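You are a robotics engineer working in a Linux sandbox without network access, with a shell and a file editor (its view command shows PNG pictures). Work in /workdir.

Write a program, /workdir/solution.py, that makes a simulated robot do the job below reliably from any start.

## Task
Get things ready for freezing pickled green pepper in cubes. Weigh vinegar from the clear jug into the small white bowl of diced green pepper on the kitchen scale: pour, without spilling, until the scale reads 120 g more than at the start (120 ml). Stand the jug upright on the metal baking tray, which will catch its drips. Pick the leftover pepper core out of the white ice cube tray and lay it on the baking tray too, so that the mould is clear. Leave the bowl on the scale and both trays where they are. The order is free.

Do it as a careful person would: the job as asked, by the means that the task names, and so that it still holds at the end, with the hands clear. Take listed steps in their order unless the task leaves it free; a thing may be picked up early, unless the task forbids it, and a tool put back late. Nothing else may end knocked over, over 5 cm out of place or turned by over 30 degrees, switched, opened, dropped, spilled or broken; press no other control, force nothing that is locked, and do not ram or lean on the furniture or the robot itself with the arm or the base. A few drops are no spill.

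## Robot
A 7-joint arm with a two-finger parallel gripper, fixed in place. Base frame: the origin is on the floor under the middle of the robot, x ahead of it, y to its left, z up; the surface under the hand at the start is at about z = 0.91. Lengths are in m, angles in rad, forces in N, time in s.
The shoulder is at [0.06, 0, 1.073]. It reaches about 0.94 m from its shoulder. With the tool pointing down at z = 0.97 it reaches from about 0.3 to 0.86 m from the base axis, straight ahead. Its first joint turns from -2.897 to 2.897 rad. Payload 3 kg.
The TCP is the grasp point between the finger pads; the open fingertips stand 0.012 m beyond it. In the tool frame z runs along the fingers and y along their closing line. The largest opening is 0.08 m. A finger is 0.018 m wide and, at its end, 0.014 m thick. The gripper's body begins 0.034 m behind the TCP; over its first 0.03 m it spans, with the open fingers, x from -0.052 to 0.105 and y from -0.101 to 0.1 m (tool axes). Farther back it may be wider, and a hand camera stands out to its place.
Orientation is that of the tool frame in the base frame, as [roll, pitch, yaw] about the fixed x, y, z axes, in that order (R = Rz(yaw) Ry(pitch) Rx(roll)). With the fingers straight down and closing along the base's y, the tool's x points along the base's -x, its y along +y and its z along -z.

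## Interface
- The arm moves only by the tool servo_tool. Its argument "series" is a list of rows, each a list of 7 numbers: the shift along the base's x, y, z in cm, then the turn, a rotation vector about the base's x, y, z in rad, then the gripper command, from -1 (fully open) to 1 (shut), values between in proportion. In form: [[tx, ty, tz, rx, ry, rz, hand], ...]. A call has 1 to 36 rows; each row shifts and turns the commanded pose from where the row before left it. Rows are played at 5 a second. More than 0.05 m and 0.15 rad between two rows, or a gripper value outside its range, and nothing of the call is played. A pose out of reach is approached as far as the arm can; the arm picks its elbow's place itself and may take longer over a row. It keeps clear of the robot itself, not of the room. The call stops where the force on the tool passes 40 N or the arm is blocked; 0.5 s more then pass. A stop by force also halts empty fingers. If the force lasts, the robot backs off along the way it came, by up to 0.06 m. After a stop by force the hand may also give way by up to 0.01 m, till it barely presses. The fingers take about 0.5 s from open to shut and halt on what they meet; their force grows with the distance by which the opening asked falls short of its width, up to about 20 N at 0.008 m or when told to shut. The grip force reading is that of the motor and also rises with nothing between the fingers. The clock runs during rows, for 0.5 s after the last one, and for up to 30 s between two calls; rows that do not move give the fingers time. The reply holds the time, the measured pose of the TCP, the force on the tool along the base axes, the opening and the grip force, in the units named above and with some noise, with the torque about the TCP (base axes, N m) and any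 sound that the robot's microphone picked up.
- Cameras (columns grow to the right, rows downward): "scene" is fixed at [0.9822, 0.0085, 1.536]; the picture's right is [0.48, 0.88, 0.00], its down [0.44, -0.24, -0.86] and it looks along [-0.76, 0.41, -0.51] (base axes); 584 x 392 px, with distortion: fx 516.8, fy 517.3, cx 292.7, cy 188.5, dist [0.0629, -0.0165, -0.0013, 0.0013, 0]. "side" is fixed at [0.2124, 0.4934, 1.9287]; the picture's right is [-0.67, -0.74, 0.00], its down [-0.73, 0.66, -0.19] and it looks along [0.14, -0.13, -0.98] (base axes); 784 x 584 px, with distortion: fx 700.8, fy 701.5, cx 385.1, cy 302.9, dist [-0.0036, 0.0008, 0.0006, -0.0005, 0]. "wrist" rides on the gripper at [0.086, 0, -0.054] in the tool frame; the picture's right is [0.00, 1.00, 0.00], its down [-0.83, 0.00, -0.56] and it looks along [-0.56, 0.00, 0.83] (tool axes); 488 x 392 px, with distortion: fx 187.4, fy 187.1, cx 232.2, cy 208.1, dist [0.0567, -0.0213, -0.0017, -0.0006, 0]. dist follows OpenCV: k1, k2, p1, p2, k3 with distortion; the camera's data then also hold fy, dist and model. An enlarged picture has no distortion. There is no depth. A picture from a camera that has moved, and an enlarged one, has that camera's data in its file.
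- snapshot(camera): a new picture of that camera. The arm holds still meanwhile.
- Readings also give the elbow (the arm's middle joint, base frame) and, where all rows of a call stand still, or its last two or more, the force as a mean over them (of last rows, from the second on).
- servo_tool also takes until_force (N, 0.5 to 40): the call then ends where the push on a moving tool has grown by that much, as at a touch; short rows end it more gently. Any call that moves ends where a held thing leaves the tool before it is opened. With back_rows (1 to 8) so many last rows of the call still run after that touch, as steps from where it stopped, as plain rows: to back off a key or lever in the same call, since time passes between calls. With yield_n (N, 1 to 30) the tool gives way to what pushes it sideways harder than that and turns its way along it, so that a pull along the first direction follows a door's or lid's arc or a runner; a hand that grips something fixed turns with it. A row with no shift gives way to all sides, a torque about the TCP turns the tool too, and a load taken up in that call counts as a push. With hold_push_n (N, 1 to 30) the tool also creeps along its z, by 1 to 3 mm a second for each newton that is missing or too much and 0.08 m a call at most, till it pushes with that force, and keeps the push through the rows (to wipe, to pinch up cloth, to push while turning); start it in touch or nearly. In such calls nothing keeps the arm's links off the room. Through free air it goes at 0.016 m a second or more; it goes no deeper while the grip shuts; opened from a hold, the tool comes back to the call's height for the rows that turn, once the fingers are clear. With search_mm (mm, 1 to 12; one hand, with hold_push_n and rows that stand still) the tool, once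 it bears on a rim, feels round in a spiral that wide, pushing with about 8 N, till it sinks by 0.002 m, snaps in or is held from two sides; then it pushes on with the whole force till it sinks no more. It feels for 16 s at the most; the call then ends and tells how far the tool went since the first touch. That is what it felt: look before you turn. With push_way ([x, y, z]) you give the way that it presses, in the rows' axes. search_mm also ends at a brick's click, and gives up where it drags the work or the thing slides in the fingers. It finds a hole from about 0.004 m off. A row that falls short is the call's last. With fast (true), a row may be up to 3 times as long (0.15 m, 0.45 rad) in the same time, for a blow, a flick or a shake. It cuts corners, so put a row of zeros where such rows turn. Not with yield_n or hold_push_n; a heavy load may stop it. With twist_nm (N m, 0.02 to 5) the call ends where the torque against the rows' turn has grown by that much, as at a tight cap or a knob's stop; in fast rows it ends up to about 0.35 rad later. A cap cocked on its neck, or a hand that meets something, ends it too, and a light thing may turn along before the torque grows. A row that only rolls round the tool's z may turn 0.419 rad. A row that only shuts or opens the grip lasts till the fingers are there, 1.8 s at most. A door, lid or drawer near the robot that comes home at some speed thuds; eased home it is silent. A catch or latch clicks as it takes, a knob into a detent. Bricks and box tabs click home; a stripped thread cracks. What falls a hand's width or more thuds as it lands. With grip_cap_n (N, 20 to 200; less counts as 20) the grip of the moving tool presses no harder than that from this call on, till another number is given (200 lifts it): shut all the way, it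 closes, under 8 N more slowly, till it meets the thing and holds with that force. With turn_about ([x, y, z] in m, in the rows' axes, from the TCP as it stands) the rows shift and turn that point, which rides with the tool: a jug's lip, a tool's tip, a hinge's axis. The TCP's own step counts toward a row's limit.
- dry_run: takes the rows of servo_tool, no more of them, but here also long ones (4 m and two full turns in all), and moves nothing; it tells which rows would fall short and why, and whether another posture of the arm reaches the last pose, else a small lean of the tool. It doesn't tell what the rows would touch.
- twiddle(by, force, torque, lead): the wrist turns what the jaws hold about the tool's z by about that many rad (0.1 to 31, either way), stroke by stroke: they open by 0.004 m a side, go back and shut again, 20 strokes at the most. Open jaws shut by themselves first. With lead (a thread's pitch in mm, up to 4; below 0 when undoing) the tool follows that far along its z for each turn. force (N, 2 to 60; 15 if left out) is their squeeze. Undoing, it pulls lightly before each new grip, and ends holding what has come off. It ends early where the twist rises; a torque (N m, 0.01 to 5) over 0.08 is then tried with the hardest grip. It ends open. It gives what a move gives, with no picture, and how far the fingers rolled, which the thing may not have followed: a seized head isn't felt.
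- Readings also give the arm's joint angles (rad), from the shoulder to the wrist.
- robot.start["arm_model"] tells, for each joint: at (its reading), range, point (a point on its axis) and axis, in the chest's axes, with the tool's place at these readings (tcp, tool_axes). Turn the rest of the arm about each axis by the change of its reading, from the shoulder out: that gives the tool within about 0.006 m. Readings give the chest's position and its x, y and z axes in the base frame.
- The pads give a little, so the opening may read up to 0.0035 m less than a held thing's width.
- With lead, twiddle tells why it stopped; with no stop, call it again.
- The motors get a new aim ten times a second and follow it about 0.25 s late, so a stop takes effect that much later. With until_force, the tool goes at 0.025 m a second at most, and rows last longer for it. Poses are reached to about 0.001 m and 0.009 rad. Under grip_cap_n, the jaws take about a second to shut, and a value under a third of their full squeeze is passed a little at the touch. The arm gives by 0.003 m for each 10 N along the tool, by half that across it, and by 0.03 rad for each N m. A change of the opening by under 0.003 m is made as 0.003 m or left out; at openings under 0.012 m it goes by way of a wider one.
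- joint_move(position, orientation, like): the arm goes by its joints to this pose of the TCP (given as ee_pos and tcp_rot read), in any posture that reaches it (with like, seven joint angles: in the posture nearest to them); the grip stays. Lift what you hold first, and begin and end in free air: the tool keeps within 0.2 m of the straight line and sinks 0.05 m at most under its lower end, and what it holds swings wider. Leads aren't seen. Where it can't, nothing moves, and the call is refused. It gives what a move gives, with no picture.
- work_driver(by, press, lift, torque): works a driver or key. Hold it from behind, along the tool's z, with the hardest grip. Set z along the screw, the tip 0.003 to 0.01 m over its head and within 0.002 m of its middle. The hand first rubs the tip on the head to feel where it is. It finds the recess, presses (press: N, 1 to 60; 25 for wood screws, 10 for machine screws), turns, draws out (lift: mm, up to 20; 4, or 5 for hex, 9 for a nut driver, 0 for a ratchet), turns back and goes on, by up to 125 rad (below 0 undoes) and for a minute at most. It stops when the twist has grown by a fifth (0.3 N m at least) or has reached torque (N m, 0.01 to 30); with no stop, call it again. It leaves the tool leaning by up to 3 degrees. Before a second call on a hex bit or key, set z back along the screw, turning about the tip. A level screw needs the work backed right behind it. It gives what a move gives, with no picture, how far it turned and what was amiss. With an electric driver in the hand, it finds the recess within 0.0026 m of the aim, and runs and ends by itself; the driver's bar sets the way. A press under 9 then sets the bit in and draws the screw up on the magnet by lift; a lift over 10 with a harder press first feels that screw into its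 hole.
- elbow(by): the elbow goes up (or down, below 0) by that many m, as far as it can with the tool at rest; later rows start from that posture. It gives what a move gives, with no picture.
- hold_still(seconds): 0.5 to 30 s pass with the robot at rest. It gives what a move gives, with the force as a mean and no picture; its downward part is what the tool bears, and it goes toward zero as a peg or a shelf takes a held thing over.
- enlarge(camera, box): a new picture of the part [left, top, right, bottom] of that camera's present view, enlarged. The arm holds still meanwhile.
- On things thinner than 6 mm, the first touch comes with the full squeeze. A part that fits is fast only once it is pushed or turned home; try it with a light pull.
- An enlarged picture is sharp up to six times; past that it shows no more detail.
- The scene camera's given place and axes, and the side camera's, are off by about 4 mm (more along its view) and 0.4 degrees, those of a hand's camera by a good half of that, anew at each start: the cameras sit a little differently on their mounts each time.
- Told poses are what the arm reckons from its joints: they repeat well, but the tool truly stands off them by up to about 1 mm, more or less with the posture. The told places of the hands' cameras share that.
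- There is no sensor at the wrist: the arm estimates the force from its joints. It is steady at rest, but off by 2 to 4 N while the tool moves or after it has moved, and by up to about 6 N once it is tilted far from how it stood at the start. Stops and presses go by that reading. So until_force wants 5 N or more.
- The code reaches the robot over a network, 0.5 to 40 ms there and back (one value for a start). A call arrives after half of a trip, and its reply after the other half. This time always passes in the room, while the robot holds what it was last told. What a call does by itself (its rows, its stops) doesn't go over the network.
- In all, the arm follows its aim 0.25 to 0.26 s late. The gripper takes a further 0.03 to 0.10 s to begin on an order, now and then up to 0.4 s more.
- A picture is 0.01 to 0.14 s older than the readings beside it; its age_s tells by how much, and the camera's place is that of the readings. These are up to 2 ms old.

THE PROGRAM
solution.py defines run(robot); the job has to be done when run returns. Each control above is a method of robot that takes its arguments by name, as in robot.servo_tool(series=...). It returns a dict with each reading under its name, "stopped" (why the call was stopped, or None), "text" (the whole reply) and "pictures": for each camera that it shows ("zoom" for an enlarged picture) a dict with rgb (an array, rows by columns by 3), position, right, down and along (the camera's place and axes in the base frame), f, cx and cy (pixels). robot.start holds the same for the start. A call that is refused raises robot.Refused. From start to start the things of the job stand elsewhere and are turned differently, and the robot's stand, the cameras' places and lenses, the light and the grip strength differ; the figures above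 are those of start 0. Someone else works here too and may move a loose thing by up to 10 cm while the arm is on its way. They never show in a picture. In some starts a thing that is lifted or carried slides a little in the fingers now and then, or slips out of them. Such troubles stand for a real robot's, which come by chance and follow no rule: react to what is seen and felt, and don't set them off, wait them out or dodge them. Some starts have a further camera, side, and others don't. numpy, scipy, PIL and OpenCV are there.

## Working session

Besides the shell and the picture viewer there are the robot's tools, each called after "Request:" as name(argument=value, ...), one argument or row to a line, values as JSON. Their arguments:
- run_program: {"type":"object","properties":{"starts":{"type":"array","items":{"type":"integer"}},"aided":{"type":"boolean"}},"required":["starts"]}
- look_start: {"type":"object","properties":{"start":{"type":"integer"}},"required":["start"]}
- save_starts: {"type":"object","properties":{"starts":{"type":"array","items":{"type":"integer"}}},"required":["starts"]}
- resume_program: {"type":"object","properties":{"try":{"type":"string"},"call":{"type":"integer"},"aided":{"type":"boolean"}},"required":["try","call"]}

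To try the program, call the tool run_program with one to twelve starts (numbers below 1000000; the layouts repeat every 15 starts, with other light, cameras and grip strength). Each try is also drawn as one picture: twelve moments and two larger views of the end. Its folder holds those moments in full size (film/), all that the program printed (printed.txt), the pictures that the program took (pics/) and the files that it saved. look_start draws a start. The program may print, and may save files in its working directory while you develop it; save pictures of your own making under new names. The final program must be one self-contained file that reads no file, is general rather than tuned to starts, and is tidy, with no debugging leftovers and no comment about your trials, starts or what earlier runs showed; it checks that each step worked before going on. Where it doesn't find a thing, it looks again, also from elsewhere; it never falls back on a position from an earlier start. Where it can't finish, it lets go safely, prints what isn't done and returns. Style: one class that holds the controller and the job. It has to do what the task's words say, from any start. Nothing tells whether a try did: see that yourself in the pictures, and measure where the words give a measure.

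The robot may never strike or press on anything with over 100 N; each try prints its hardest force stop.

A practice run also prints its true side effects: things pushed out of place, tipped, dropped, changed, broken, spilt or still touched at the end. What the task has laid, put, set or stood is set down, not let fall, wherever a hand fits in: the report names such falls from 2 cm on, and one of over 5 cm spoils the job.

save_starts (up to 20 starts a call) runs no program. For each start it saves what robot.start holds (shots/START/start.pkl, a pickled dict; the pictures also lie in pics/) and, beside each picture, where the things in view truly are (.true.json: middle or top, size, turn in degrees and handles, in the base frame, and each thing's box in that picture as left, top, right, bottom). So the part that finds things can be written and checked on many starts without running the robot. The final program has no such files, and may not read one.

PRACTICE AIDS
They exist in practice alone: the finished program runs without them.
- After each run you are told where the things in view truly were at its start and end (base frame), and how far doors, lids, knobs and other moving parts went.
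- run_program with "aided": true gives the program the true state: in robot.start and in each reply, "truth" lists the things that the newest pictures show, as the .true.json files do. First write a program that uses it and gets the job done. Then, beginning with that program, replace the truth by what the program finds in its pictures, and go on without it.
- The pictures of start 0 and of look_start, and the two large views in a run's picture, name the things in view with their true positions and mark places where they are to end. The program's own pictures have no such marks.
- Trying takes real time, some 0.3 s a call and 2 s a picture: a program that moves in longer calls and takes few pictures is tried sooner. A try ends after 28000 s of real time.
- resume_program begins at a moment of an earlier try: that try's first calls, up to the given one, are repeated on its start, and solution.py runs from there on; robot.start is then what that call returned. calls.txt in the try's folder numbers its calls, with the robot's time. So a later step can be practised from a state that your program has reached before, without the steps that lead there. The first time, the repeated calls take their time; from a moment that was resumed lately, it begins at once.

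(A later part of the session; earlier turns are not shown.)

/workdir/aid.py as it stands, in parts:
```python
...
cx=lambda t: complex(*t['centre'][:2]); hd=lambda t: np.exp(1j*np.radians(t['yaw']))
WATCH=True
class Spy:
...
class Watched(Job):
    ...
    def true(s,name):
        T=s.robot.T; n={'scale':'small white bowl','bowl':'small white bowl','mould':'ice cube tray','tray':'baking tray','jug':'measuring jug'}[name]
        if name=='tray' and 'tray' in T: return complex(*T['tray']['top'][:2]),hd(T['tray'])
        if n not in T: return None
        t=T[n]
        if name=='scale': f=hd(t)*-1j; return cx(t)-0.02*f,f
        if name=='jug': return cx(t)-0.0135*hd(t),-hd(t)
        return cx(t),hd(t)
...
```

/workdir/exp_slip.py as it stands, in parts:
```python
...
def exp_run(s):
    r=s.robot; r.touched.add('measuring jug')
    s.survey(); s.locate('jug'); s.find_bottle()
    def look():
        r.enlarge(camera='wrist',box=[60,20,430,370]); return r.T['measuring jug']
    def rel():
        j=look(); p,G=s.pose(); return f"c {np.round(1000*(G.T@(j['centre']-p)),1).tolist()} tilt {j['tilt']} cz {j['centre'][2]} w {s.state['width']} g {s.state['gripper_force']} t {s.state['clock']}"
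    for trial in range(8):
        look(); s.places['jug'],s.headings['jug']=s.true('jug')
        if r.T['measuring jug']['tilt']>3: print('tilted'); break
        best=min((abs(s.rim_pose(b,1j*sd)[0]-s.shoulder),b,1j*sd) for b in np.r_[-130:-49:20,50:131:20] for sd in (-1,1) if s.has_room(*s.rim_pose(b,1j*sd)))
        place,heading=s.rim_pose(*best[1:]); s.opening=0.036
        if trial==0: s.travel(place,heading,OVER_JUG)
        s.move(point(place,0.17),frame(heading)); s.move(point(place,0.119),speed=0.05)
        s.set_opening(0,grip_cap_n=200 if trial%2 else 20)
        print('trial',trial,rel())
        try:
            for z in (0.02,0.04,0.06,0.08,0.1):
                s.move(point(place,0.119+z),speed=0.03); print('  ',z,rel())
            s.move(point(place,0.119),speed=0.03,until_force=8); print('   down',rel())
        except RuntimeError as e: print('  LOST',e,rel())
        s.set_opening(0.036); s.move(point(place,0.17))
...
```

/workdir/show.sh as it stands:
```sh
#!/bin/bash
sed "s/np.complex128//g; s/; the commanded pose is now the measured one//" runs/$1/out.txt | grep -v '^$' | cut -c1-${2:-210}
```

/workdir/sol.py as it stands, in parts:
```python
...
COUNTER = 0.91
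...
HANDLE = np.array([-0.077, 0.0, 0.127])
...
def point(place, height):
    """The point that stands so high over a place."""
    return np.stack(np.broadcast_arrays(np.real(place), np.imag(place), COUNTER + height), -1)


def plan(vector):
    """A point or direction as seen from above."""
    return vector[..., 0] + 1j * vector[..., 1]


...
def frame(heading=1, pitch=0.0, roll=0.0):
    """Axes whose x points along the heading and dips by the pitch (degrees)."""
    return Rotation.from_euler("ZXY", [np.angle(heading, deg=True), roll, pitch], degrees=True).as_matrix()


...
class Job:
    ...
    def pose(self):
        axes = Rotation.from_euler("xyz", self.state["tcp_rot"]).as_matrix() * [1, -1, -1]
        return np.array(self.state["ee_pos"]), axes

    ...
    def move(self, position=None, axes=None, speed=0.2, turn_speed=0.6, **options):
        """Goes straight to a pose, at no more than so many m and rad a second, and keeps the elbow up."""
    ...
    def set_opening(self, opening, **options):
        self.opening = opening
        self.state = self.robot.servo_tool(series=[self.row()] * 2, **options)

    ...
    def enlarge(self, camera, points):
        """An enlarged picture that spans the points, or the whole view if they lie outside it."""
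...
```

Request:
run_program(
  starts=[18],
  aided=true,
)

```text
start 18: the program ran to its end; ended at 23 s after 22 calls; force stops 0; side effects: none; picture: runs/032_start18/film.png
truly, at the start (base frame, m): measuring jug middle [0.575, 0.439, 0.982], turned 137.0 degrees; small white bowl middle [0.421, 0.654, 0.961], turned 135.0 degrees; tray top [0.315, 0.318, 0.914], turned 53.0 degrees; red pepper core middle [0.147, 0.491, 0.958], turned -140.0 degrees; baking tray middle [0.315, 0.318, 0.919], turned 53.0 degrees; dish soap flip lid middle [0.732, 0.456, 1.129], turned to -0.0 degrees (shut 0.0, open 150.0); kitchen scale tare button middle [0.385, 0.54, 0.929], slid to -0.0 (shut 0.0, open 0.002); dish soap middle [0.732, 0.456, 1.016], turned -45.0 degrees
truly, at the end (base frame, m): measuring jug middle [0.575, 0.439, 0.982], turned 137.0 degrees; small white bowl middle [0.421, 0.654, 0.961], turned 135.0 degrees; tray top [0.315, 0.318, 0.914], turned 53.0 degrees; red pepper core middle [0.147, 0.491, 0.958], turned -140.0 degrees; dish soap flip lid middle [0.732, 0.456, 1.129], turned to -0.0 degrees (shut 0.0, open 150.0); dish soap middle [0.732, 0.456, 1.016], turned -45.0 degrees; kitchen scale tare button middle [0.385, 0.54, 0.929], slid to -0.0 (shut 0.0, open 0.002); green pepper chunk middle [0.446, 0.637, 0.935], turned -37.0 degrees; green pepper chunk middle [0.419, 0.623, 0.935], turned -94.0 degrees; green pepper chunk middle [0.448, 0.669, 0.935], turned 23.0 degrees; green pepper chunk middle [0.392, 0.641, 0.935], turned -149.0 degrees; kitchen scale middle [0.407, 0.64, 0.919], turned -45.0 degrees; green pepper chunk middle [0.395, 0.67, 0.935], turned 152.0 degrees; baking tray middle [0.315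, 0.318, 0.919], turned 53.0 degrees; plug middle [0.857, 0.305, 0.926], turned -45.0 degrees
truly, parts that move: dish soap flip lid turns from 0 (shut) to 150 (open) degrees: -0 at the start, -0 to -0 on the way, -0 at the end; kitchen scale tare button slides from 0 (shut) to 2 (open) mm: -0 at the start, -0 to -0 on the way, -0 at the end; top sink unit drawer slides from 0 (shut) to 475 (open) mm: 0 at the start, 0 to 0 on the way, 0 at the end
TypeError: '<' not supported between instances of 'complex' and 'complex'
```

```bash
cd /workdir && ./show.sh 032_start18 200 | sed -n '/^trial 0/,$p'
```

```text
(no output)
```

```bash
cd /workdir && sed -i 's/best=min((abs(s.rim_pose(b,1j\*sd)\[0\]-s.shoulder),b,1j\*sd)/best=min((abs(s.rim_pose(b,1j*sd)[0]-s.shoulder),b,sd)/; s/place,heading=s.rim_pose(\*best\[1:\])/place,heading=s.rim_pose(best[1],1j*best[2])/' exp_slip.py && cat sol.py aid.py exp_slip.py > solution.py
```

```text
(no output)
```

Request:
run_program(
  starts=[18],
  aided=true,
)

```text
start 18: the program ran to its end; ended at 160 s after 170 calls; force stops 0; side effects: jug tipped; spilled 260 ml or g; something was spilt; picture: runs/033_start18/film.png
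truly, at the start (base frame, m): measuring jug middle [0.575, 0.439, 0.982], turned 137.0 degrees; small white bowl middle [0.421, 0.654, 0.961], turned 135.0 degrees; tray top [0.315, 0.318, 0.914], turned 53.0 degrees; red pepper core middle [0.147, 0.491, 0.958], turned -140.0 degrees; baking tray middle [0.315, 0.318, 0.919], turned 53.0 degrees; dish soap flip lid middle [0.732, 0.456, 1.129], turned to -0.0 degrees (shut 0.0, open 150.0); kitchen scale tare button middle [0.385, 0.54, 0.929], slid to -0.0 (shut 0.0, open 0.002); dish soap middle [0.732, 0.456, 1.016], turned -45.0 degrees
truly, at the end (base frame, m): measuring jug middle [0.479, 0.339, 0.966], turned 146.0 degrees; small white bowl middle [0.421, 0.654, 0.961], turned 135.0 degrees; tray top [0.308, 0.322, 0.914], turned 55.0 degrees; red pepper core middle [0.147, 0.491, 0.958], turned -140.0 degrees; kitchen scale tare button middle [0.385, 0.54, 0.929], slid to -0.0 (shut 0.0, open 0.002); baking tray middle [0.308, 0.322, 0.919], turned 55.0 degrees; dish soap flip lid middle [0.732, 0.456, 1.129], turned to -0.0 degrees (shut 0.0, open 150.0); dish soap middle [0.732, 0.456, 1.016], turned -45.0 degrees; green pepper chunk middle [0.419, 0.623, 0.935], turned -94.0 degrees; green pepper chunk middle [0.446, 0.637, 0.935], turned -37.0 degrees; green pepper chunk middle [0.392, 0.641, 0.935], turned -149.0 degrees; kitchen scale middle [0.407, 0.64, 0.919], turned -45.0 degrees; top sink unit drawer middle [0.351, 0.393, 0.788], slid to 0.0 (shut 0.0, open 0.475); green pepper chunk middle [0.448, 0.669, 0.935], turned 23.0 degrees; green pepper chunk middle [0.395, 0.67, 0.935], turned 152.0 degrees; ice cube tray middle [0.166, 0.484, 0.926], turned -135.0 degrees
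truly, parts that move: dish soap flip lid turns from 0 (shut) to 150 (open) degrees: -0 at the start, -0 to -0 on the way, -0 at the end; kitchen scale tare button slides from 0 (shut) to 2 (open) mm: -0 at the start, -0 to -0 on the way, -0 at the end; top sink unit drawer slides from 0 (shut) to 475 (open) mm: 0 at the start, 0 to 0 on the way, 0 at the end
  MOVED tray 167 [0.315, 0.318, 0.914] [0.308, 0.322, 0.914]
  MOVED baking tray 167 [0.315, 0.318, 0.919] [0.308, 0.322, 0.919]
```

```bash
cd /workdir && ./show.sh 033_start18 200 | sed -n '/^trial 0/,$p'
```

```text
trial 0 c [15.1, -54.2, -47.3] tilt 1 cz 0.983 w 0.0053 g 16.2 t 30.9
   0.02 c [14.7, -51.7, -50.1] tilt 4 cz 0.998 w 0.0045 g 17.0 t 32.7
   0.04 c [14.4, -52.3, -49.5] tilt 4 cz 1.019 w 0.0045 g 16.6 t 34.0
   0.06 c [14.2, -51.8, -50.2] tilt 4 cz 1.039 w 0.0045 g 16.3 t 35.3
   0.08 c [14.3, -51.6, -49.5] tilt 4 cz 1.06 w 0.0045 g 17.0 t 36.6
   0.1 c [15.0, -51.5, -49.7] tilt 4 cz 1.08 w 0.0045 g 16.2 t 38.0
  !! 36 42.9 stopped in row 17: the force on the tool changed by as much as was asked; the co [] [0.5464, 0.3884, 1.0329] [-1.9, -0.6, -2.7] [0.75, 0.244, -0.086, 1.854, 0.031, 1.021, 1.403]
   down c [14.3, -51.9, -49.1] tilt 3 cz 0.985 w 0.0048 g 16.5 t 42.9
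trial 1 c [14.7, -54.1, -48.7] tilt 1 cz 0.983 w 0.0053 g 28.2 t 48.3
   0.02 c [15.0, -50.0, -63.4] tilt 5 cz 0.986 w 0.0081 g 0.8 t 49.6
   0.04 c [13.6, -52.3, -62.2] tilt 5 cz 1.004 w 0.0045 g 27.6 t 50.9
   0.06 c [14.0, -52.3, -62.3] tilt 4 cz 1.027 w 0.0045 g 27.9 t 52.2
   0.08 c [14.1, -51.4, -61.9] tilt 4 cz 1.047 w 0.0045 g 27.6 t 53.5
   0.1 c [13.9, -52.1, -62.7] tilt 4 cz 1.066 w 0.0045 g 27.8 t 54.8
  !! 55 59.2 stopped in row 16: the force on the tool changed by as much as was asked; the co [] [0.5424, 0.3832, 1.0463] [-1.9, 0.2, -3.7] [0.724, 0.22, -0.058, 1.848, 0.019, 1.065, 1.374]
   down c [13.2, -52.3, -61.9] tilt 3 cz 0.985 w 0.0048 g 27.6 t 59.2
trial 2 c [13.1, -50.5, -46.1] tilt 0 cz 0.983 w 0.0053 g 18.9 t 65.8
   0.02 c [13.6, -47.6, -49.0] tilt 4 cz 0.999 w 0.0045 g 15.5 t 67.1
   0.04 c [13.4, -46.9, -48.6] tilt 4 cz 1.021 w 0.0045 g 15.9 t 68.4
   0.06 c [13.9, -48.0, -48.9] tilt 4 cz 1.04 w 0.0045 g 16.2 t 69.7
   0.08 c [13.2, -47.6, -49.6] tilt 4 cz 1.06 w 0.0045 g 15.6 t 71.0
   0.1 c [13.3, -47.1, -48.8] tilt 4 cz 1.08 w 0.0045 g 16.2 t 72.3
  !! 74 77.2 stopped in row 17: the force on the tool changed by as much as was asked; the co [] [0.5251, 0.3916, 1.0335] [0.2, -0.9, -4.2] [0.74, 0.204, -0.042, 1.906, 0.007, 1.016, 1.74]
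   down c [13.9, -47.7, -49.2] tilt 3 cz 0.985 w 0.0045 g 15.7 t 77.2
trial 3 c [12.9, -50.0, -47.3] tilt 0 cz 0.983 w 0.0053 g 27.7 t 82.8
   0.02 c [12.7, -47.2, -49.6] tilt 5 cz 0.998 w 0.0045 g 27.9 t 84.1
   0.04 c [13.3, -47.2, -49.9] tilt 4 cz 1.019 w 0.0045 g 27.3 t 85.5
   0.06 c [13.8, -47.0, -49.4] tilt 4 cz 1.04 w 0.0045 g 27.6 t 86.8
   0.08 c [13.0, -47.4, -49.6] tilt 4 cz 1.059 w 0.0045 g 28.7 t 88.2
   0.1 c [13.5, -46.7, -49.9] tilt 4 cz 1.079 w 0.0045 g 27.8 t 89.5
  !! 93 94.2 stopped in row 17: the force on the tool changed by as much as was asked; the co [] [0.5183, 0.3892, 1.0356] [-1.2, -0.4, -3.1] [0.719, 0.188, -0.016, 1.918, 0.009, 1.031, 1.749]
   down c [12.7, -47.4, -49.7] tilt 4 cz 0.986 w 0.0045 g 27.8 t 94.2
trial 4 c [13.9, -50.7, -47.1] tilt 0 cz 0.983 w 0.0056 g 19.0 t 100.3
   0.02 c [12.7, -47.9, -59.7] tilt 5 cz 0.987 w 0.0045 g 16.9 t 102.1
   0.04 c [13.3, -47.9, -59.4] tilt 4 cz 1.012 w 0.0045 g 16.7 t 103.5
   0.06 c [13.5, -47.2, -59.5] tilt 4 cz 1.029 w 0.0045 g 17.1 t 104.6
   0.08 c [12.8, -47.5, -59.9] tilt 4 cz 1.049 w 0.0045 g 16.7 t 105.9
   0.1 c [13.1, -48.0, -60.0] tilt 4 cz 1.069 w 0.0045 g 16.7 t 107.2
  !! 112 111.7 stopped in row 16: the force on the tool changed by as much as was asked; the co [] [0.5123, 0.3848, 1.0443] [-0.5, -0.4, -1.7] [0.698, 0.155, 0.009, 1.943, -0.003, 1.035, 1.74]
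   down c [13.3, -47.8, -59.7] tilt 3 cz 0.985 w 0.0045 g 16.2 t 111.7
trial 5 c [13.4, -50.2, -46.6] tilt 0 cz 0.983 w 0.0053 g 28.3 t 117.1
   0.02 c [13.7, -47.5, -49.4] tilt 4 cz 0.999 w 0.0045 g 28.1 t 118.4
   0.04 c [13.4, -47.7, -49.6] tilt 4 cz 1.02 w 0.0045 g 28.1 t 119.7
   0.06 c [13.3, -47.1, -50.3] tilt 4 cz 1.038 w 0.0045 g 28.3 t 121.0
   0.08 c [13.9, -47.3, -49.7] tilt 4 cz 1.059 w 0.0045 g 28.2 t 122.3
   0.1 c [13.1, -47.2, -49.7] tilt 4 cz 1.08 w 0.0045 g 28.1 t 123.6
  !! 131 128.4 stopped in row 17: the force on the tool changed by as much as was asked; the co [] [0.5049, 0.3817, 1.0353] [-0.9, 0.3, -3.4] [0.679, 0.145, 0.031, 1.981, -0.005, 1.011, 1.759]
   down c [13.4, -46.9, -49.6] tilt 4 cz 0.986 w 0.0045 g 28.1 t 128.4
trial 6 c [13.8, -50.3, -48.0] tilt 0 cz 0.982 w 0.0056 g 19.0 t 134.7
   0.02 c [13.9, -47.5, -50.8] tilt 5 cz 0.997 w 0.0048 g 16.4 t 136.1
   0.04 c [13.6, -47.0, -50.7] tilt 5 cz 1.018 w 0.0048 g 16.1 t 137.4
   0.06 c [14.0, -47.5, -50.9] tilt 5 cz 1.038 w 0.0048 g 16.4 t 138.8
   0.08 c [13.2, -46.8, -50.3] tilt 5 cz 1.058 w 0.0048 g 16.3 t 140.1
   0.1 c [13.9, -47.4, -51.0] tilt 5 cz 1.078 w 0.0048 g 16.0 t 141.4
  !! 150 146.2 stopped in row 17: the force on the tool changed by as much as was asked; the co [] [0.4973, 0.3773, 1.0361] [-1.6, -0.8, -1.9] [0.658, 0.12, 0.056, 2.011, -0.012, 1.007, 1.751]
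   down c [13.4, -47.1, -50.2] tilt 4 cz 0.986 w 0.0048 g 16.1 t 146.2
trial 7 c [12.7, -50.1, -47.9] tilt 0 cz 0.983 w 0.0053 g 27.8 t 151.7
   0.02 c [13.6, -47.8, -50.3] tilt 4 cz 0.998 w 0.0045 g 27.5 t 153.0
   0.04 c [12.9, -47.7, -52.4] tilt 4 cz 1.016 w 0.0045 g 27.8 t 154.3
   0.06 c [13.1, -48.5, -52.4] tilt 4 cz 1.036 w 0.0045 g 27.6 t 155.6
   0.08 c [12.9, -48.0, -52.1] tilt 4 cz 1.057 w 0.0045 g 27.9 t 156.9
  MOVED tray 167 [0.315, 0.318, 0.914] [0.308, 0.322, 0.914]
  MOVED baking tray 167 [0.315, 0.318, 0.919] [0.308, 0.322, 0.919]
  !! 167 158.1 stopped in row 4: the held thing left the tool; the commanded pose is now the me [] [0.4914, 0.3726, 1.1291] [-2.6, -1.2, -1.8] [0.642, 0.03, 0.072, 1.881, -0.003, 1.227, 1.726]
  LOST stopped in row 4: the held thing left the tool c [-44.7, 11.2, -148.1] tilt 82 cz 0.981 w 0.0 g 22.4 t 158.1
cpu 15.604711747 clock 160.2 calls 170 qmin [0.58, -0.39, -0.1, 1.2, -0.03, 0.97, -0.08] qmax [0.78, 0.41, 0.18, 2.17, 0.05, 1.73, 1.76]
```

```bash
cd /workdir && sed -i 's/^WATCH=True/WATCH=False/' aid.py && cat sol.py aid.py > solution.py
```

```text
(no output)
```

Request:
run_program(
  starts=[21,22,23,24,25,26,27,28],
  aided=true,
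)

```text
start 21: the program ran to its end; ended at 145 s after 163 calls; force stops 0; side effects: none; picture: runs/034_start21/film.png
truly, at the start (base frame, m): measuring jug middle [0.556, 0.308, 0.982], turned 138.0 degrees; small white bowl middle [0.374, 0.6, 0.961], turned 135.0 degrees; tray top [0.328, 0.195, 0.914], turned 133.0 degrees; red pepper core middle [0.1, 0.437, 0.958], turned -140.0 degrees; dish soap flip lid middle [0.685, 0.402, 1.129], turned to -0.0 degrees (shut 0.0, open 150.0); tap spout middle [0.905, 0.156, 1.182], turned to 0.0 degrees (shut 0.0, open 60.0); baking tray middle [0.328, 0.195, 0.919], turned 133.0 degrees
truly, at the end (base frame, m): measuring jug middle [0.383, 0.144, 0.986], turned -48.0 degrees; small white bowl middle [0.374, 0.6, 0.961], turned 135.0 degrees; tray top [0.328, 0.195, 0.914], turned 133.0 degrees; red pepper core middle [0.268, 0.262, 0.931], turned -145.0 degrees; baking tray middle [0.328, 0.195, 0.919], turned 133.0 degrees; dish soap flip lid middle [0.685, 0.402, 1.129], turned to -0.0 degrees (shut 0.0, open 150.0); dish soap middle [0.685, 0.402, 1.016], turned -45.0 degrees; kitchen scale tare button middle [0.338, 0.486, 0.929], slid to -0.0 (shut 0.0, open 0.002)
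truly, parts that move: dish soap flip lid turns from 0 (shut) to 150 (open) degrees: -0 at the start, -0 to -0 on the way, -0 at the end; tap spout turns from 0 (shut) to 60 (open) degrees: 0 at the start, 0 to 0 on the way, 0 at the end; kitchen scale tare button slides from 0 (shut) to 2 (open) mm: -0 at the start, -0 to -0 on the way, -0 at the end
  ELBOW servo_tool 13 [0.574, -0.534, 0.723, 2.143, 0.342, 1.428, 0.571] [0.1015, 0.4382, 1.1898]
  ELBOW elbow 14 [0.934, -0.424, 0.452, 2.154, 0.182, 1.382, 0.71] [0.1018, 0.4386, 1.1901]
The scale reads 119 g more than at the start.

start 22: the program ran to its end; ended at 136 s after 147 calls; force stops 0; side effects: none; picture: runs/034_start22/film.png
truly, at the start (base frame, m): measuring jug middle [0.547, 0.401, 0.982], turned 87.0 degrees; small white bowl middle [0.429, 0.646, 0.961], turned 135.0 degrees; tray top [0.351, 0.272, 0.914], turned 135.0 degrees; red pepper core middle [0.155, 0.483, 0.958], turned -140.0 degrees; ice cube tray middle [0.174, 0.477, 0.926], turned -135.0 degrees; freezer door middle [-0.233, 0.655, 1.265], turned to 0.0 degrees (shut 0.0, open 112.0); kitchen scale tare button middle [0.392, 0.532, 0.929], slid to -0.0 (shut 0.0, open 0.002); green pepper chunk middle [0.4, 0.633, 0.935], turned -149.0 degrees; baking tray middle [0.351, 0.272, 0.919], turned 135.0 degrees
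truly, at the end (base frame, m): measuring jug middle [0.398, 0.221, 0.986], turned -48.0 degrees; small white bowl middle [0.429, 0.646, 0.961], turned 135.0 degrees; tray top [0.351, 0.272, 0.914], turned 135.0 degrees; red pepper core middle [0.29, 0.333, 0.931], turned -143.0 degrees; baking tray middle [0.351, 0.272, 0.919], turned 135.0 degrees; kitchen scale tare button middle [0.392, 0.532, 0.929], slid to -0.0 (shut 0.0, open 0.002); dish soap flip lid middle [0.739, 0.448, 1.129], turned to -0.0 degrees (shut 0.0, open 150.0); ice cube tray middle [0.174, 0.477, 0.926], turned -135.0 degrees; top sink unit drawer middle [0.351, 0.393, 0.788], slid to 0.0 (shut 0.0, open 0.475)
truly, parts that move: freezer door turns from 0 (shut) to 112 (open) degrees: 0 at the start, 0 to 0 on the way, 0 at the end; kitchen scale tare button slides from 0 (shut) to 2 (open) mm: -0 at the start, -0 to -0 on the way, -0 at the end; top sink unit drawer slides from 0 (shut) to 475 (open) mm: 0 at the start, 0 to 0 on the way, 0 at the end; dish soap flip lid turns from 0 (shut) to 150 (open) degrees: -0 at the start, -0 to -0 on the way, -0 at the end
The scale reads 120 g more than at the start.

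start 23: the program ran to its end; ended at 145 s after 161 calls; force stops 0; side effects: none; picture: runs/034_start23/film.png
truly, at the start (base frame, m): measuring jug middle [0.553, 0.351, 0.982], turned 148.0 degrees; small white bowl middle [0.477, 0.562, 0.961], turned 135.0 degrees; tray top [0.4, 0.187, 0.914], turned 135.0 degrees; red pepper core middle [0.203, 0.399, 0.958], turned -140.0 degrees; baking tray middle [0.4, 0.187, 0.919], turned 135.0 degrees
truly, at the end (base frame, m): measuring jug middle [0.45, 0.135, 0.986], turned -55.0 degrees; small white bowl middle [0.477, 0.562, 0.961], turned 135.0 degrees; tray top [0.4, 0.187, 0.914], turned 135.0 degrees; red pepper core middle [0.338, 0.244, 0.931], turned -141.0 degrees; baking tray middle [0.4, 0.187, 0.919], turned 135.0 degrees; kitchen scale tare button middle [0.441, 0.448, 0.929], slid to -0.0 (shut 0.0, open 0.002); dish soap flip lid middle [0.788, 0.364, 1.129], turned to -0.0 degrees (shut 0.0, open 150.0); ice cube tray middle [0.223, 0.392, 0.926], turned -135.0 degrees
truly, parts that move: kitchen scale tare button slides from 0 (shut) to 2 (open) mm: -0 at the start, -0 to -0 on the way, -0 at the end; dish soap flip lid turns from 0 (shut) to 150 (open) degrees: -0 at the start, -0 to -0 on the way, -0 at the end
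The scale reads 119 g more than at the start.

start 24: the program ran to its end; ended at 144 s after 150 calls; force stops 0; side effects: none; picture: runs/034_start24/film.png
truly, at the start (base frame, m): measuring jug middle [0.317, -0.564, 0.982], turned 47.0 degrees; small white bowl middle [0.601, -0.403, 0.961], turned 45.0 degrees; tray top [0.164, -0.301, 0.914], turned 60.0 degrees; red pepper core middle [0.438, -0.129, 0.958], turned 130.0 degrees; dish soap flip lid middle [0.403, -0.714, 1.129], turned to -0.0 degrees (shut 0.0, open 150.0); baking tray middle [0.164, -0.301, 0.919], turned 60.0 degrees
truly, at the end (base frame, m): measuring jug middle [0.183, -0.256, 0.986], turned -146.0 degrees; small white bowl middle [0.601, -0.403, 0.961], turned 45.0 degrees; tray top [0.164, -0.301, 0.914], turned 60.0 degrees; red pepper core middle [0.116, -0.374, 0.931], turned 130.0 degrees; baking tray middle [0.164, -0.301, 0.919], turned 60.0 degrees; kitchen scale tare button middle [0.487, -0.367, 0.929], slid to -0.0 (shut 0.0, open 0.002); ice cube tray middle [0.431, -0.149, 0.926], turned 135.0 degrees; green pepper chunk middle [0.564, -0.385, 0.935], turned 178.0 degrees; dish soap flip lid middle [0.403, -0.714, 1.129], turned to -0.0 degrees (shut 0.0, open 150.0); green pepper chunk middle [0.582, -0.406, 0.935], turned -133.0 degrees; top sink unit drawer middle [0.358, -0.315, 0.788], slid to 0.0 (shut 0.0, open 0.475); kitchen scale middle [0.587, -0.389, 0.919], turned -135.0 degrees; green pepper chunk middle [0.605, -0.367, 0.935], turned -12.0 degrees; green pepper chunk middle [0.604, -0.419, 0.935], turned -81.0 degrees; green pepper chunk middle [0.628, -0.384, 0.935], turned 120.0 degrees; dish soap middle [0.403,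 -0.714, 1.016], turned -135.0 degrees
truly, parts that move: dish soap flip lid turns from 0 (shut) to 150 (open) degrees: -0 at the start, -0 to -0 on the way, -0 at the end; kitchen scale tare button slides from 0 (shut) to 2 (open) mm: -0 at the start, -0 to -0 on the way, -0 at the end; top sink unit drawer slides from 0 (shut) to 475 (open) mm: 0 at the start, 0 to 0 on the way, 0 at the end; freezer door turns from 0 (shut) to 112 (open) degrees: 0 at the start, 0 to 0 on the way, 0 at the end; second sink unit drawer slides from 0 (shut) to 475 (open) mm: 0 at the start, 0 to 0 on the way, 0 at the end; tap spout turns from 0 (shut) to 60 (open) degrees: 0 at the start, 0 to 0 on the way, 0 at the end
  ELBOW servo_tool 12 [-1.131, -0.668, 0.607, 2.265, 0.363, 1.457, 0.302] [0.4341, -0.1269, 1.1901]
  ELBOW elbow 13 [-0.826, -0.571, 0.389, 2.274, 0.209, 1.407, 0.447] [0.4342, -0.1273, 1.1901]
The scale reads 120 g more than at the start.

start 25: the program ran to its end; ended at 167 s after 174 calls; force stops 0; side effects: none; picture: runs/034_start25/film.png
truly, at the start (base frame, m): measuring jug middle [0.688, -0.112, 0.982], turned 5.0 degrees; small white bowl middle [0.732, 0.11, 0.961], turned 90.0 degrees; tray top [0.398, -0.179, 0.914], turned -10.0 degrees; red pepper core middle [0.423, 0.188, 0.958], turned 175.0 degrees; baking tray middle [0.398, -0.179, 0.919], turned -10.0 degrees; dish soap flip lid middle [0.812, -0.25, 1.129], turned to -0.0 degrees (shut 0.0, open 150.0)
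truly, at the end (base frame, m): measuring jug middle [0.336, -0.181, 0.986], turned -100.0 degrees; small white bowl middle [0.732, 0.11, 0.961], turned 90.0 degrees; tray top [0.398, -0.179, 0.914], turned -10.0 degrees; red pepper core middle [0.478, -0.196, 0.931], turned 173.0 degrees; baking tray middle [0.398, -0.179, 0.919], turned -10.0 degrees; kitchen scale tare button middle [0.626, 0.055, 0.929], slid to -0.0 (shut 0.0, open 0.002); ice cube tray middle [0.432, 0.17, 0.926], turned -180.0 degrees; dish soap flip lid middle [0.812, -0.25, 1.129], turned to -0.0 degrees (shut 0.0, open 150.0); green pepper chunk middle [0.705, 0.092, 0.935], turned 27.0 degrees; green pepper chunk middle [0.721, 0.109, 0.935], turned -84.0 degrees; top sink unit drawer middle [0.526, 0.03, 0.788], slid to 0.0 (shut 0.0, open 0.475); kitchen scale middle [0.712, 0.11, 0.919], turned -90.0 degrees; green pepper chunk middle [0.714, 0.128, 0.935], turned 6.0 degrees; dish soap middle [0.812, -0.25, 1.016], turned -90.0 degrees; green pepper chunk middle [0.756, 0.104, 0.935], turned -29.0 degrees
truly, parts that move: dish soap flip lid turns from 0 (shut) to 150 (open) degrees: -0 at the start, -0 to -0 on the way, -0 at the end; kitchen scale tare button slides from 0 (shut) to 2 (open) mm: -0 at the start, -0 to -0 on the way, -0 at the end; top sink unit drawer slides from 0 (shut) to 475 (open) mm: 0 at the start, 0 to 0 on the way, 0 at the end; second sink unit drawer slides from 0 (shut) to 475 (open) mm: 0 at the start, 0 to 0 on the way, 0 at the end; tap spout turns from 0 (shut) to 60 (open) degrees: 0 at the start, 0 to 0 on the way, 0 at the end
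The scale reads 120 g more than at the start.

start 26: the program ran to its end; ended at 143 s after 151 calls; force stops 0; side effects: none; picture: runs/034_start26/film.png
truly, at the start (base frame, m): measuring jug middle [0.634, -0.084, 0.982], turned 110.0 degrees; small white bowl middle [0.703, 0.16, 0.961], turned 90.0 degrees; tray top [0.384, -0.082, 0.914], turned 109.0 degrees; red pepper core middle [0.394, 0.238, 0.958], turned 175.0 degrees; ice cube tray middle [0.403, 0.22, 0.926], turned -180.0 degrees; freezer door middle [0.298, 0.678, 1.265], turned to 0.0 degrees (shut 0.0, open 112.0)
truly, at the end (base frame, m): measuring jug middle [0.363, -0.035, 0.986], turned -95.0 degrees; small white bowl middle [0.703, 0.16, 0.961], turned 90.0 degrees; tray top [0.384, -0.082, 0.914], turned 109.0 degrees; red pepper core middle [0.41, -0.164, 0.931], turned 174.0 degrees; baking tray middle [0.384, -0.082, 0.919], turned 109.0 degrees; kitchen scale tare button middle [0.597, 0.105, 0.929], slid to -0.0 (shut 0.0, open 0.002); ice cube tray middle [0.403, 0.22, 0.926], turned -180.0 degrees; dish soap flip lid middle [0.783, -0.2, 1.129], turned to -0.0 degrees (shut 0.0, open 150.0); green pepper chunk middle [0.675, 0.146, 0.935], turned -137.0 degrees; green pepper chunk middle [0.693, 0.137, 0.935], turned -64.0 degrees; kitchen scale middle [0.683, 0.16, 0.919], turned -90.0 degrees; green pepper chunk middle [0.69, 0.177, 0.935], turned 169.0 degrees; green pepper chunk middle [0.722, 0.153, 0.935], turned -32.0 degrees; dish soap middle [0.783, -0.2, 1.016], turned -90.0 degrees; green pepper chunk middle [0.715, 0.19, 0.935], turned 114.0 degrees
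truly, parts that move: freezer door turns from 0 (shut) to 112 (open) degrees: 0 at the start, 0 to 0 on the way, 0 at the end; kitchen scale tare button slides from 0 (shut) to 2 (open) mm: -0 at the start, -0 to -0 on the way, -0 at the end; dish soap flip lid turns from 0 (shut) to 150 (open) degrees: -0 at the start, -0 to -0 on the way, -0 at the end; tap spout turns from 0 (shut) to 60 (open) degrees: 0 at the start, 0 to 0 on the way, 0 at the end
The scale reads 120 g more than at the start.

start 27: the program ran to its end; ended at 181 s after 187 calls; force stops 0; side effects: none; picture: runs/034_start27/film.png
truly, at the start (base frame, m): measuring jug middle [0.677, 0.343, 0.982], turned -161.0 degrees; small white bowl middle [0.477, 0.633, 0.961], turned 135.0 degrees; tray top [0.431, 0.18, 0.914], turned -124.0 degrees; red pepper core middle [0.203, 0.47, 0.958], turned -140.0 degrees; baking tray middle [0.431, 0.18, 0.919], turned -124.0 degrees
truly, at the end (base frame, m): measuring jug middle [0.417, 0.12, 0.986], turned -52.0 degrees; small white bowl middle [0.477, 0.633, 0.961], turned 135.0 degrees; tray top [0.431, 0.18, 0.914], turned -124.0 degrees; red pepper core middle [0.477, 0.255, 0.931], turned -141.0 degrees; baking tray middle [0.431, 0.18, 0.919], turned -124.0 degrees; kitchen scale tare button middle [0.441, 0.519, 0.929], slid to -0.0 (shut 0.0, open 0.002)
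truly, parts that move: kitchen scale tare button slides from 0 (shut) to 2 (open) mm: -0 at the start, -0 to -0 on the way, -0 at the end; dish soap flip lid turns from 0 (shut) to 150 (open) degrees: -0 at the start, -0 to -0 on the way, -0 at the end; top sink unit drawer slides from 0 (shut) to 475 (open) mm: 0 at the start, 0 to 0 on the way, 0 at the end; second sink unit drawer slides from 0 (shut) to 475 (open) mm: 0 at the start, 0 to 0 on the way, 0 at the end; tap spout turns from 0 (shut) to 60 (open) degrees: 0 at the start, 0 to 0 on the way, 0 at the end
[52 66s] TROUBLE RuntimeError('stopped in row 7: the held thing left the tool; the commanded pose is now the measured one') play ['weigh_vinegar', 'f', 'lift_jug', 'move', 'play', 'play']
The scale reads 121 g more than at the start.

start 28: the program ran to its end; ended at 148 s after 160 calls; force stops 0; side effects: none; picture: runs/034_start28/film.png
truly, at the start (base frame, m): measuring jug middle [0.596, 0.296, 0.982], turned -148.0 degrees; small white bowl middle [0.472, 0.557, 0.961], turned 135.0 degrees; tray top [0.395, 0.182, 0.914], turned 135.0 degrees; red pepper core middle [0.198, 0.394, 0.958], turned -140.0 degrees; kitchen scale tare button middle [0.436, 0.443, 0.929], slid to -0.0 (shut 0.0, open 0.002); green pepper chunk middle [0.47, 0.526, 0.935], turned -94.0 degrees; green pepper chunk middle [0.444, 0.544, 0.935], turned -149.0 degrees; green pepper chunk middle [0.498, 0.54, 0.935], turned -37.0 degrees; baking tray middle [0.395, 0.182, 0.919], turned 135.0 degrees; kitchen scale middle [0.458, 0.543, 0.919], turned -45.0 degrees; ice cube tray middle [0.218, 0.387, 0.926], turned -135.0 degrees; green pepper chunk middle [0.447, 0.573, 0.935], turned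 152.0 degrees; green pepper chunk middle [0.499, 0.572, 0.935], turned 23.0 degrees; dish soap flip lid middle [0.783, 0.359, 1.129], turned to -0.0 degrees (shut 0.0, open 150.0); dish soap middle [0.783, 0.359, 1.016], turned -45.0 degrees
truly, at the end (base frame, m): measuring jug middle [0.444, 0.129, 0.986], turned -56.0 degrees; small white bowl middle [0.472, 0.557, 0.961], turned 135.0 degrees; tray top [0.395, 0.182, 0.914], turned 135.0 degrees; red pepper core middle [0.336, 0.244, 0.931], turned -141.0 degrees; baking tray middle [0.395, 0.182, 0.919], turned 135.0 degrees; kitchen scale tare button middle [0.436, 0.443, 0.929], slid to -0.0 (shut 0.0, open 0.002); dish soap flip lid middle [0.783, 0.359, 1.129], turned to -0.0 degrees (shut 0.0, open 150.0); ice cube tray middle [0.218, 0.388, 0.926], turned -135.0 degrees
truly, parts that move: kitchen scale tare button slides from 0 (shut) to 2 (open) mm: -0 at the start, -0 to -0 on the way, -0 at the end; dish soap flip lid turns from 0 (shut) to 150 (open) degrees: -0 at the start, -0 to -0 on the way, -0 at the end; top sink unit drawer slides from 0 (shut) to 475 (open) mm: 0 at the start, 0 to 0 on the way, 0 at the end; second sink unit drawer slides from 0 (shut) to 475 (open) mm: 0 at the start, 0 to 0 on the way, 0 at the end; tap spout turns from 0 (shut) to 60 (open) degrees: 0 at the start, 0 to 0 on the way, 0 at the end
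The scale reads 120 g more than at the start.
```

```bash
cd /workdir && ./show.sh 034_start27 200 | grep -E "lift_jug|hold|!!|TROUBLE|match jug|turn_jug|share|MOVED"; for r in runs/034_*; do echo "$r: $(grep -o 'true \[[^]]*\]' $r/out.txt | sed 's/true //' | tr -d ' ' | tr '\n' ' ' | cut -c1-230)"; done; grep -h "lift_jug p" runs/034_*/out.txt; grep -h "come_to_bowl p" runs/034_*/out.txt
```

```text
[7 13s]  match jug 0.45 [(0.4, 3, 1), (0.4, 3, 1), (0.28, 348, 37)]
  !! 24 36.0 stopped in row 7: the force on the tool changed by as much as was asked; the com [] [0.4801, 0.2569, 0.9359] [-0.1, 0.0, 0.9] [0.185, 0.045, 0.363, 2.405, -0.031, 0.695, -0.019]
[38 49s]  match jug 0.12 [(0.53, 2, 0), (0.53, 2, 0), (0.21, 72, 101)]
[46 57s]  match jug 0.012 [(0.65, 2, 0)]
[49 59s]  share 1.0 true local (-79.9+1.1j)
[51 64s] lift_jug p [0.6134, 0.3221, 1.0366] w 0.022 g 16.5 F [0.8, -0.5, 0.9]
  !! 52 66.3 stopped in row 7: the held thing left the tool; the commanded pose is now the me [] [0.6139, 0.3226, 1.068] [1.5, -0.2, 0.5] [-0.127, 0.372, 0.756, 1.693, -0.269, 1.185, -2.768]
[52 66s] TROUBLE RuntimeError('stopped in row 7: the held thing left the tool') play ['weigh_vinegar', 'f', 'lift_jug', 'move', 'play', 'play']
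[64 81s]  match jug 0.12 [(0.51, 3, 0), (0.51, 5, 1), (0.21, 128, 118)]
[70 87s]  match jug 0.012 [(0.6, 2, 0)]
[73 89s]  share 1.0 true local (-79.4+0.6j)
[75 95s] lift_jug p [0.6005, 0.3196, 1.0373] w 0.022 g 16.7 F [1.2, 0.2, 0.9]
[82 114s]  hold True exp 67.0 got [64.5, -6.5, -8.5, 0.0] true [64.2, -4.2, -7.5, 0.3] slide 10.7 8.5 w 0.022
[84 116s]  hold True exp 71.0 got [74.9, -5.4, -8.5, 0.0] true [73.0, -6.0, -6.8, 0.3] slide 10.0 9.0 w 0.022
[89 122s]  hold True exp 74.9 got [74.4, -6.1, -7.4, 0.0] true [73.1, -5.8, -6.7, 0.3] slide 9.6 8.9 w 0.022
52.0:69 54.0:69 56.0:69 58.0:69 60.0:70 62.0:74 62.9:84 63.4:93 [108 129s]  hold True exp 74.4 got [73.7, -6.5, -7.8, 0.0] true [73.6, -4.8, -7.0, 0.1] slide 10.1 8.5 w 0.022
62.9:101 63.2:108 63.4:115 63.7:120 64.0:124 64.5:130 64.9:135 65.4:140 [125 135s]  hold True exp 73.7 got [73.8, -6.9, -7.8, 0.0] true [73.2, -6.3, -7.2, 0.7] slide 10.3 9.6 w 0.022
61.9:174 61.9:174 [137 141s]  hold True exp 73.8 got [74.5, -5.0, -9.3, 0.0] true [73.3, -5.1, -7.6, 0.4] slide 10.4 9.2 w 0.022
[177 165s]  hold True exp 74.5 got [73.4, -8.4, -12.6, 0.4] true [73.4, -5.7, -7.3, -0.4] slide 15.1 9.2 w 0.022
[186 180s]  match jug 0.12 [(0.4, 3, 3), (0.4, 3, 3), (0.22, 160, 142)]
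runs/034_start21: [69.9,-3.4,-7.6,-0.2] [69.8,-4.4,-7.9,0.3] [69.2,-5.8,-7.1,-0.5] [69.8,-4.7,-7.4,-0.7] [69.6,-4.2,-7.0,-0.2] [69.4,-4.9,-6.5,-0.0] 
runs/034_start22: [67.9,-8.4,-3.5,0.1] [69.8,-9.8,-3.3,-0.1] [69.7,-9.6,-3.0,-0.1] [70.0,-9.7,-3.0,0.0] [70.0,-9.6,-3.5,0.1] [69.6,-9.9,-3.1,0.3] 
runs/034_start23: [61.8,-4.6,0.5,-0.4] [77.2,-6.3,1.3,-0.3] [77.1,-6.9,0.5,-0.3] [77.5,-5.7,0.5,-0.3] [77.5,-6.3,0.4,-0.4] [76.7,-7.0,0.6,-0.5] [77.1,-5.6,-0.0,-0.2] 
runs/034_start24: [60.7,-5.5,-4.3,-0.0] [79.5,-9.7,-4.0,-0.2] [80.0,-9.0,-4.5,-0.6] [80.0,-8.7,-4.5,0.0] [79.5,-9.5,-3.9,-0.7] [80.4,-7.7,-5.0,-0.5] [80.3,-8.6,-4.5,-0.2] 
runs/034_start25: [73.0,-8.5,-4.8,-1.0] [73.9,-7.9,-5.3,-0.6] [73.2,-7.8,-5.0,-0.6] [73.7,-7.7,-5.7,-0.5] [73.6,-7.2,-5.3,-1.1] [73.6,-7.1,-4.7,-0.5] 
runs/034_start26: [64.9,-6.2,-4.4,-0.3] [67.0,-6.2,-4.4,-0.1] [68.0,-6.3,-4.0,-0.4] [68.5,-5.6,-4.4,0.3] [67.5,-6.9,-4.0,-0.7] [67.8,-6.7,-4.6,-0.3] [68.3,-5.2,-4.1,-0.0] 
runs/034_start27: [64.2,-4.2,-7.5,0.3] [73.0,-6.0,-6.8,0.3] [73.1,-5.8,-6.7,0.3] [73.6,-4.8,-7.0,0.1] [73.2,-6.3,-7.2,0.7] [73.3,-5.1,-7.6,0.4] [73.4,-5.7,-7.3,-0.4] 
runs/034_start28: [69.1,-7.3,-0.4,0.4] [68.8,-7.6,-0.2,-0.8] [69.0,-7.2,-1.0,-0.0] [69.3,-7.0,-0.2,-0.6] [69.0,-6.8,-0.6,0.1] [69.1,-6.9,-0.5,-0.4] 
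[61 66s] lift_jug p [0.5062, 0.3535, 1.0373] w 0.022 g 20.2 F [-0.7, -1.2, 0.5]
[52 59s] lift_jug p [0.5494, 0.4611, 1.0375] w 0.0221 g 19.1 F [-0.1, 0.0, 0.1]
[52 60s] lift_jug p [0.4988, 0.3826, 1.0365] w 0.0221 g 17.7 F [-1.5, 1.9, -1.9]
[57 64s] lift_jug p [0.3626, -0.5205, 1.0365] w 0.0218 g 17.9 F [2.5, -0.7, 1.7]
[74 89s] lift_jug p [0.6332, -0.174, 1.0367] w 0.0218 g 16.8 F [-1.9, -1.8, 2.4]
[51 62s] lift_jug p [0.6154, -0.0232, 1.0367] w 0.022 g 18.6 F [-1.4, -0.2, 0.3]
[51 64s] lift_jug p [0.6134, 0.3221, 1.0366] w 0.022 g 16.5 F [0.8, -0.5, 0.9]
[75 95s] lift_jug p [0.6005, 0.3196, 1.0373] w 0.022 g 16.7 F [1.2, 0.2, 0.9]
[53 64s] lift_jug p [0.543, 0.2649, 1.0366] w 0.022 g 19.1 F [0.5, -0.3, 1.2]
[69 84s] come_to_bowl p [0.4675, 0.3478, 1.1422] w 0.022 g 20.0 F [1.0, 0.1, -4.8]
[60 76s] come_to_bowl p [0.5083, 0.3838, 1.1423] w 0.0221 g 38.8 F [-0.1, -0.2, -3.5]
[62 81s] come_to_bowl p [0.5269, 0.2967, 1.1416] w 0.022 g 36.0 F [-0.3, 2.8, -7.8]
[67 85s] come_to_bowl p [0.3327, -0.4525, 1.1419] w 0.0218 g 30.1 F [3.9, -2.3, -0.8]
[82 104s] come_to_bowl p [0.5783, -0.116, 1.1429] w 0.0218 g 29.3 F [-3.3, 0.1, -4.7]
[61 83s] come_to_bowl p [0.5685, -0.0809, 1.1421] w 0.022 g 28.2 F [-1.0, 1.5, -5.9]
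[85 117s] come_to_bowl p [0.5462, 0.3676, 1.1415] w 0.022 g 41.3 F [2.9, -0.2, -1.9]
[61 84s] come_to_bowl p [0.5244, 0.2889, 1.1416] w 0.022 g 24.2 F [1.0, 0.4, -4.2]
```

```bash
cd /workdir && cat > exp_drop.py <<'EOF'

def exp_run(s):
    r=s.robot; r.touched.add('measuring jug')
    s.opening=0; s.places['tray']=s.places['mould']=9+0j; s.headings['tray']=s.headings['mould']=1
    def look():
        r.enlarge(camera='wrist',box=[30,10,460,380]); return r.T['measuring jug']
    look(); home,spout=s.true('jug')
    for k,toe in enumerate(HEIGHTS):
        s.set_opening(0,grip_cap_n=CAP)
        p,G=s.pose()
        s.move(p+G@[0.01,0,0.035],speed=0.025); s.move(p+G@[0.01,0,0.066],speed=0.02)
        j=look(); t=np.radians(j['tilt']); h=j['centre'][2]-0.91-0.0725*np.cos(t)-0.0655*np.sin(t)
        c=s.true('jug')[0]
        s.move(s.pose()[0]+point(home-0.015*spout-c,toe-h-COUNTER),speed=0.03); j=look(); c=s.true('jug')[0]
        print('drop from toe',toe,'tilt',j['tilt'],'g',s.state['gripper_force'],end=' ')
        s.set_opening(0.03); s.state=r.hold_still(seconds=1.5); s.opening=0.064
        s.move(point(plan(s.pose()[0]),0.25)); j=look(); c2,h2=s.true('jug')
        print('-> tilt',j['tilt'],'moved',np.round(1000*(c2-c)/spout),'turned',round(np.angle(h2/spout,deg=True)))
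        if j['tilt']>3: break
        s.move(point(c2+h2*HANDLE[0],0.2),frame(h2)); s.move(point(c2+h2*HANDLE[0],HANDLE[2]),speed=0.08); spout=h2
Watched.run=exp_run
EOF
(cat sol.py aid.py; echo "CAP=20; HEIGHTS=[0.02,0.03,0.04,0.05,0.06,0.07]"; cat exp_drop.py) > solution.py
```

```text
(no output)
```

Request:
resume_program(
  try="034_start27",
  call=51,
  aided=true,
)

```text
start 27: the program ran to its end; ended at 78 s after 15 calls; force stops 0; side effects: jug tipped; spilled 186 ml or g; something was spilt; picture: runs/035_start27/film.png
truly, at the start (base frame, m): measuring jug middle [0.677, 0.343, 0.982], turned -161.0 degrees; small white bowl middle [0.477, 0.633, 0.961], turned 135.0 degrees; tray top [0.431, 0.18, 0.914], turned -124.0 degrees; red pepper core middle [0.203, 0.47, 0.958], turned -140.0 degrees; baking tray middle [0.431, 0.18, 0.919], turned -124.0 degrees
truly, at the end (base frame, m): measuring jug middle [0.604, 0.298, 0.961], turned -106.0 degrees; small white bowl middle [0.477, 0.633, 0.961], turned 135.0 degrees; tray top [0.429, 0.179, 0.914], turned -124.0 degrees; red pepper core middle [0.476, 0.253, 0.931], turned -141.0 degrees; dish soap flip lid middle [0.788, 0.435, 1.129], turned to -0.0 degrees (shut 0.0, open 150.0); dish soap middle [0.788, 0.435, 1.016], turned -45.0 degrees; plug middle [0.857, 0.305, 0.926], turned -45.0 degrees; tap spout middle [0.941, 0.12, 1.182], turned to 0.0 degrees (shut 0.0, open 60.0); kitchen scale tare button middle [0.441, 0.519, 0.929], slid to -0.0 (shut 0.0, open 0.002); baking tray middle [0.429, 0.179, 0.919], turned -124.0 degrees; green pepper chunk middle [0.502, 0.616, 0.935], turned -37.0 degrees; green pepper chunk middle [0.475, 0.602, 0.935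], turned -94.0 degrees; green pepper chunk middle [0.504, 0.648, 0.935], turned 23.0 degrees; kitchen scale middle [0.463, 0.619, 0.919], turned -45.0 degrees; green pepper chunk middle [0.449, 0.62, 0.935], turned -149.0 degrees; green pepper chunk middle [0.452, 0.649, 0.935], turned 152.0 degrees
truly, parts that move: kitchen scale tare button slides from 0 (shut) to 2 (open) mm: -0 at the start, -0 to -0 on the way, -0 at the end; dish soap flip lid turns from 0 (shut) to 150 (open) degrees: -0 at the start, -0 to -0 on the way, -0 at the end; top sink unit drawer slides from 0 (shut) to 475 (open) mm: 0 at the start, 0 to 0 on the way, 0 at the end; second sink unit drawer slides from 0 (shut) to 475 (open) mm: 0 at the start, 0 to 0 on the way, 0 at the end; tap spout turns from 0 (shut) to 60 (open) degrees: 0 at the start, 0 to 0 on the way, 0 at the end
  ELBOW servo_tool 6 [-0.014, 0.52, 0.721, 1.332, -0.339, 1.41, -2.772] [0.6583, 0.3371, 1.1256]
  ELBOW elbow 7 [0.103, 0.476, 0.548, 1.335, -0.246, 1.395, -2.82] [0.6582, 0.337, 1.1263]
```

```bash
cd /workdir && ./show.sh 035_start27 200; (cat sol.py aid.py; echo "CAP=28; HEIGHTS=[0.03,0.04,0.05,0.06,0.07,0.08]"; cat exp_drop.py) > solution.py
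```

```text
  ELBOW servo_tool 6 [-0.014, 0.52, 0.721, 1.332, -0.339, 1.41, -2.772] [0.6583, 0.3371, 1.1256]
  ELBOW elbow 7 [0.103, 0.476, 0.548, 1.335, -0.246, 1.395, -2.82] [0.6582, 0.337, 1.1263]
drop from toe 0.02 tilt 41 g 19.7 -> tilt 86 moved (-65-10j) turned 56
cpu 0.26004870999999996 clock 77.8 calls 12 qmin [-0.12, 0.38, 0.55, 1.24, -0.34, 1.12, -2.83] qmax [0.12, 0.52, 0.75, 1.74, -0.25, 1.48, -2.75]
```

Request:
resume_program(
  try="034_start27",
  call=51,
  aided=true,
)

```text
start 27: the program ran to its end; ended at 74 s after 14 calls; force stops 0; side effects: jug tipped; spilled 158 ml or g; something was spilt; picture: runs/036_start27/film.png
truly, at the start (base frame, m): measuring jug middle [0.677, 0.343, 0.982], turned -161.0 degrees; small white bowl middle [0.477, 0.633, 0.961], turned 135.0 degrees; tray top [0.431, 0.18, 0.914], turned -124.0 degrees; red pepper core middle [0.203, 0.47, 0.958], turned -140.0 degrees; baking tray middle [0.431, 0.18, 0.919], turned -124.0 degrees
truly, at the end (base frame, m): measuring jug middle [0.553, 0.354, 0.998], turned -72.0 degrees; small white bowl middle [0.477, 0.633, 0.961], turned 135.0 degrees; tray top [0.431, 0.18, 0.914], turned -124.0 degrees; red pepper core middle [0.477, 0.255, 0.931], turned -141.0 degrees; dish soap flip lid middle [0.788, 0.435, 1.129], turned to -0.0 degrees (shut 0.0, open 150.0); dish soap middle [0.788, 0.435, 1.016], turned -45.0 degrees; baking tray middle [0.431, 0.18, 0.919], turned -124.0 degrees; plug middle [0.857, 0.305, 0.926], turned -45.0 degrees; kitchen scale tare button middle [0.441, 0.519, 0.929], slid to -0.0 (shut 0.0, open 0.002); tap spout middle [0.941, 0.12, 1.182], turned to 0.0 degrees (shut 0.0, open 60.0); green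 pepper chunk middle [0.475, 0.602, 0.935], turned -94.0 degrees; green pepper chunk middle [0.502, 0.616, 0.935], turned -37.0 degrees; green pepper chunk middle [0.449, 0.62, 0.935], turned -149.0 degrees; kitchen scale middle [0.463, 0.619, 0.919], turned -45.0 degrees; green pepper chunk middle [0.504, 0.648, 0.935], turned 23.0 degrees; green pepper chunk middle [0.452, 0.649, 0.935], turned 152.0 degrees
truly, parts that move: dish soap flip lid turns from 0 (shut) to 150 (open) degrees: -0 at the start, -0 to -0 on the way, -0 at the end; kitchen scale tare button slides from 0 (shut) to 2 (open) mm: -0 at the start, -0 to -0 on the way, -0 at the end; top sink unit drawer slides from 0 (shut) to 475 (open) mm: 0 at the start, 0 to 0 on the way, 0 at the end; tap spout turns from 0 (shut) to 60 (open) degrees: 0 at the start, 0 to 0 on the way, 0 at the end
```

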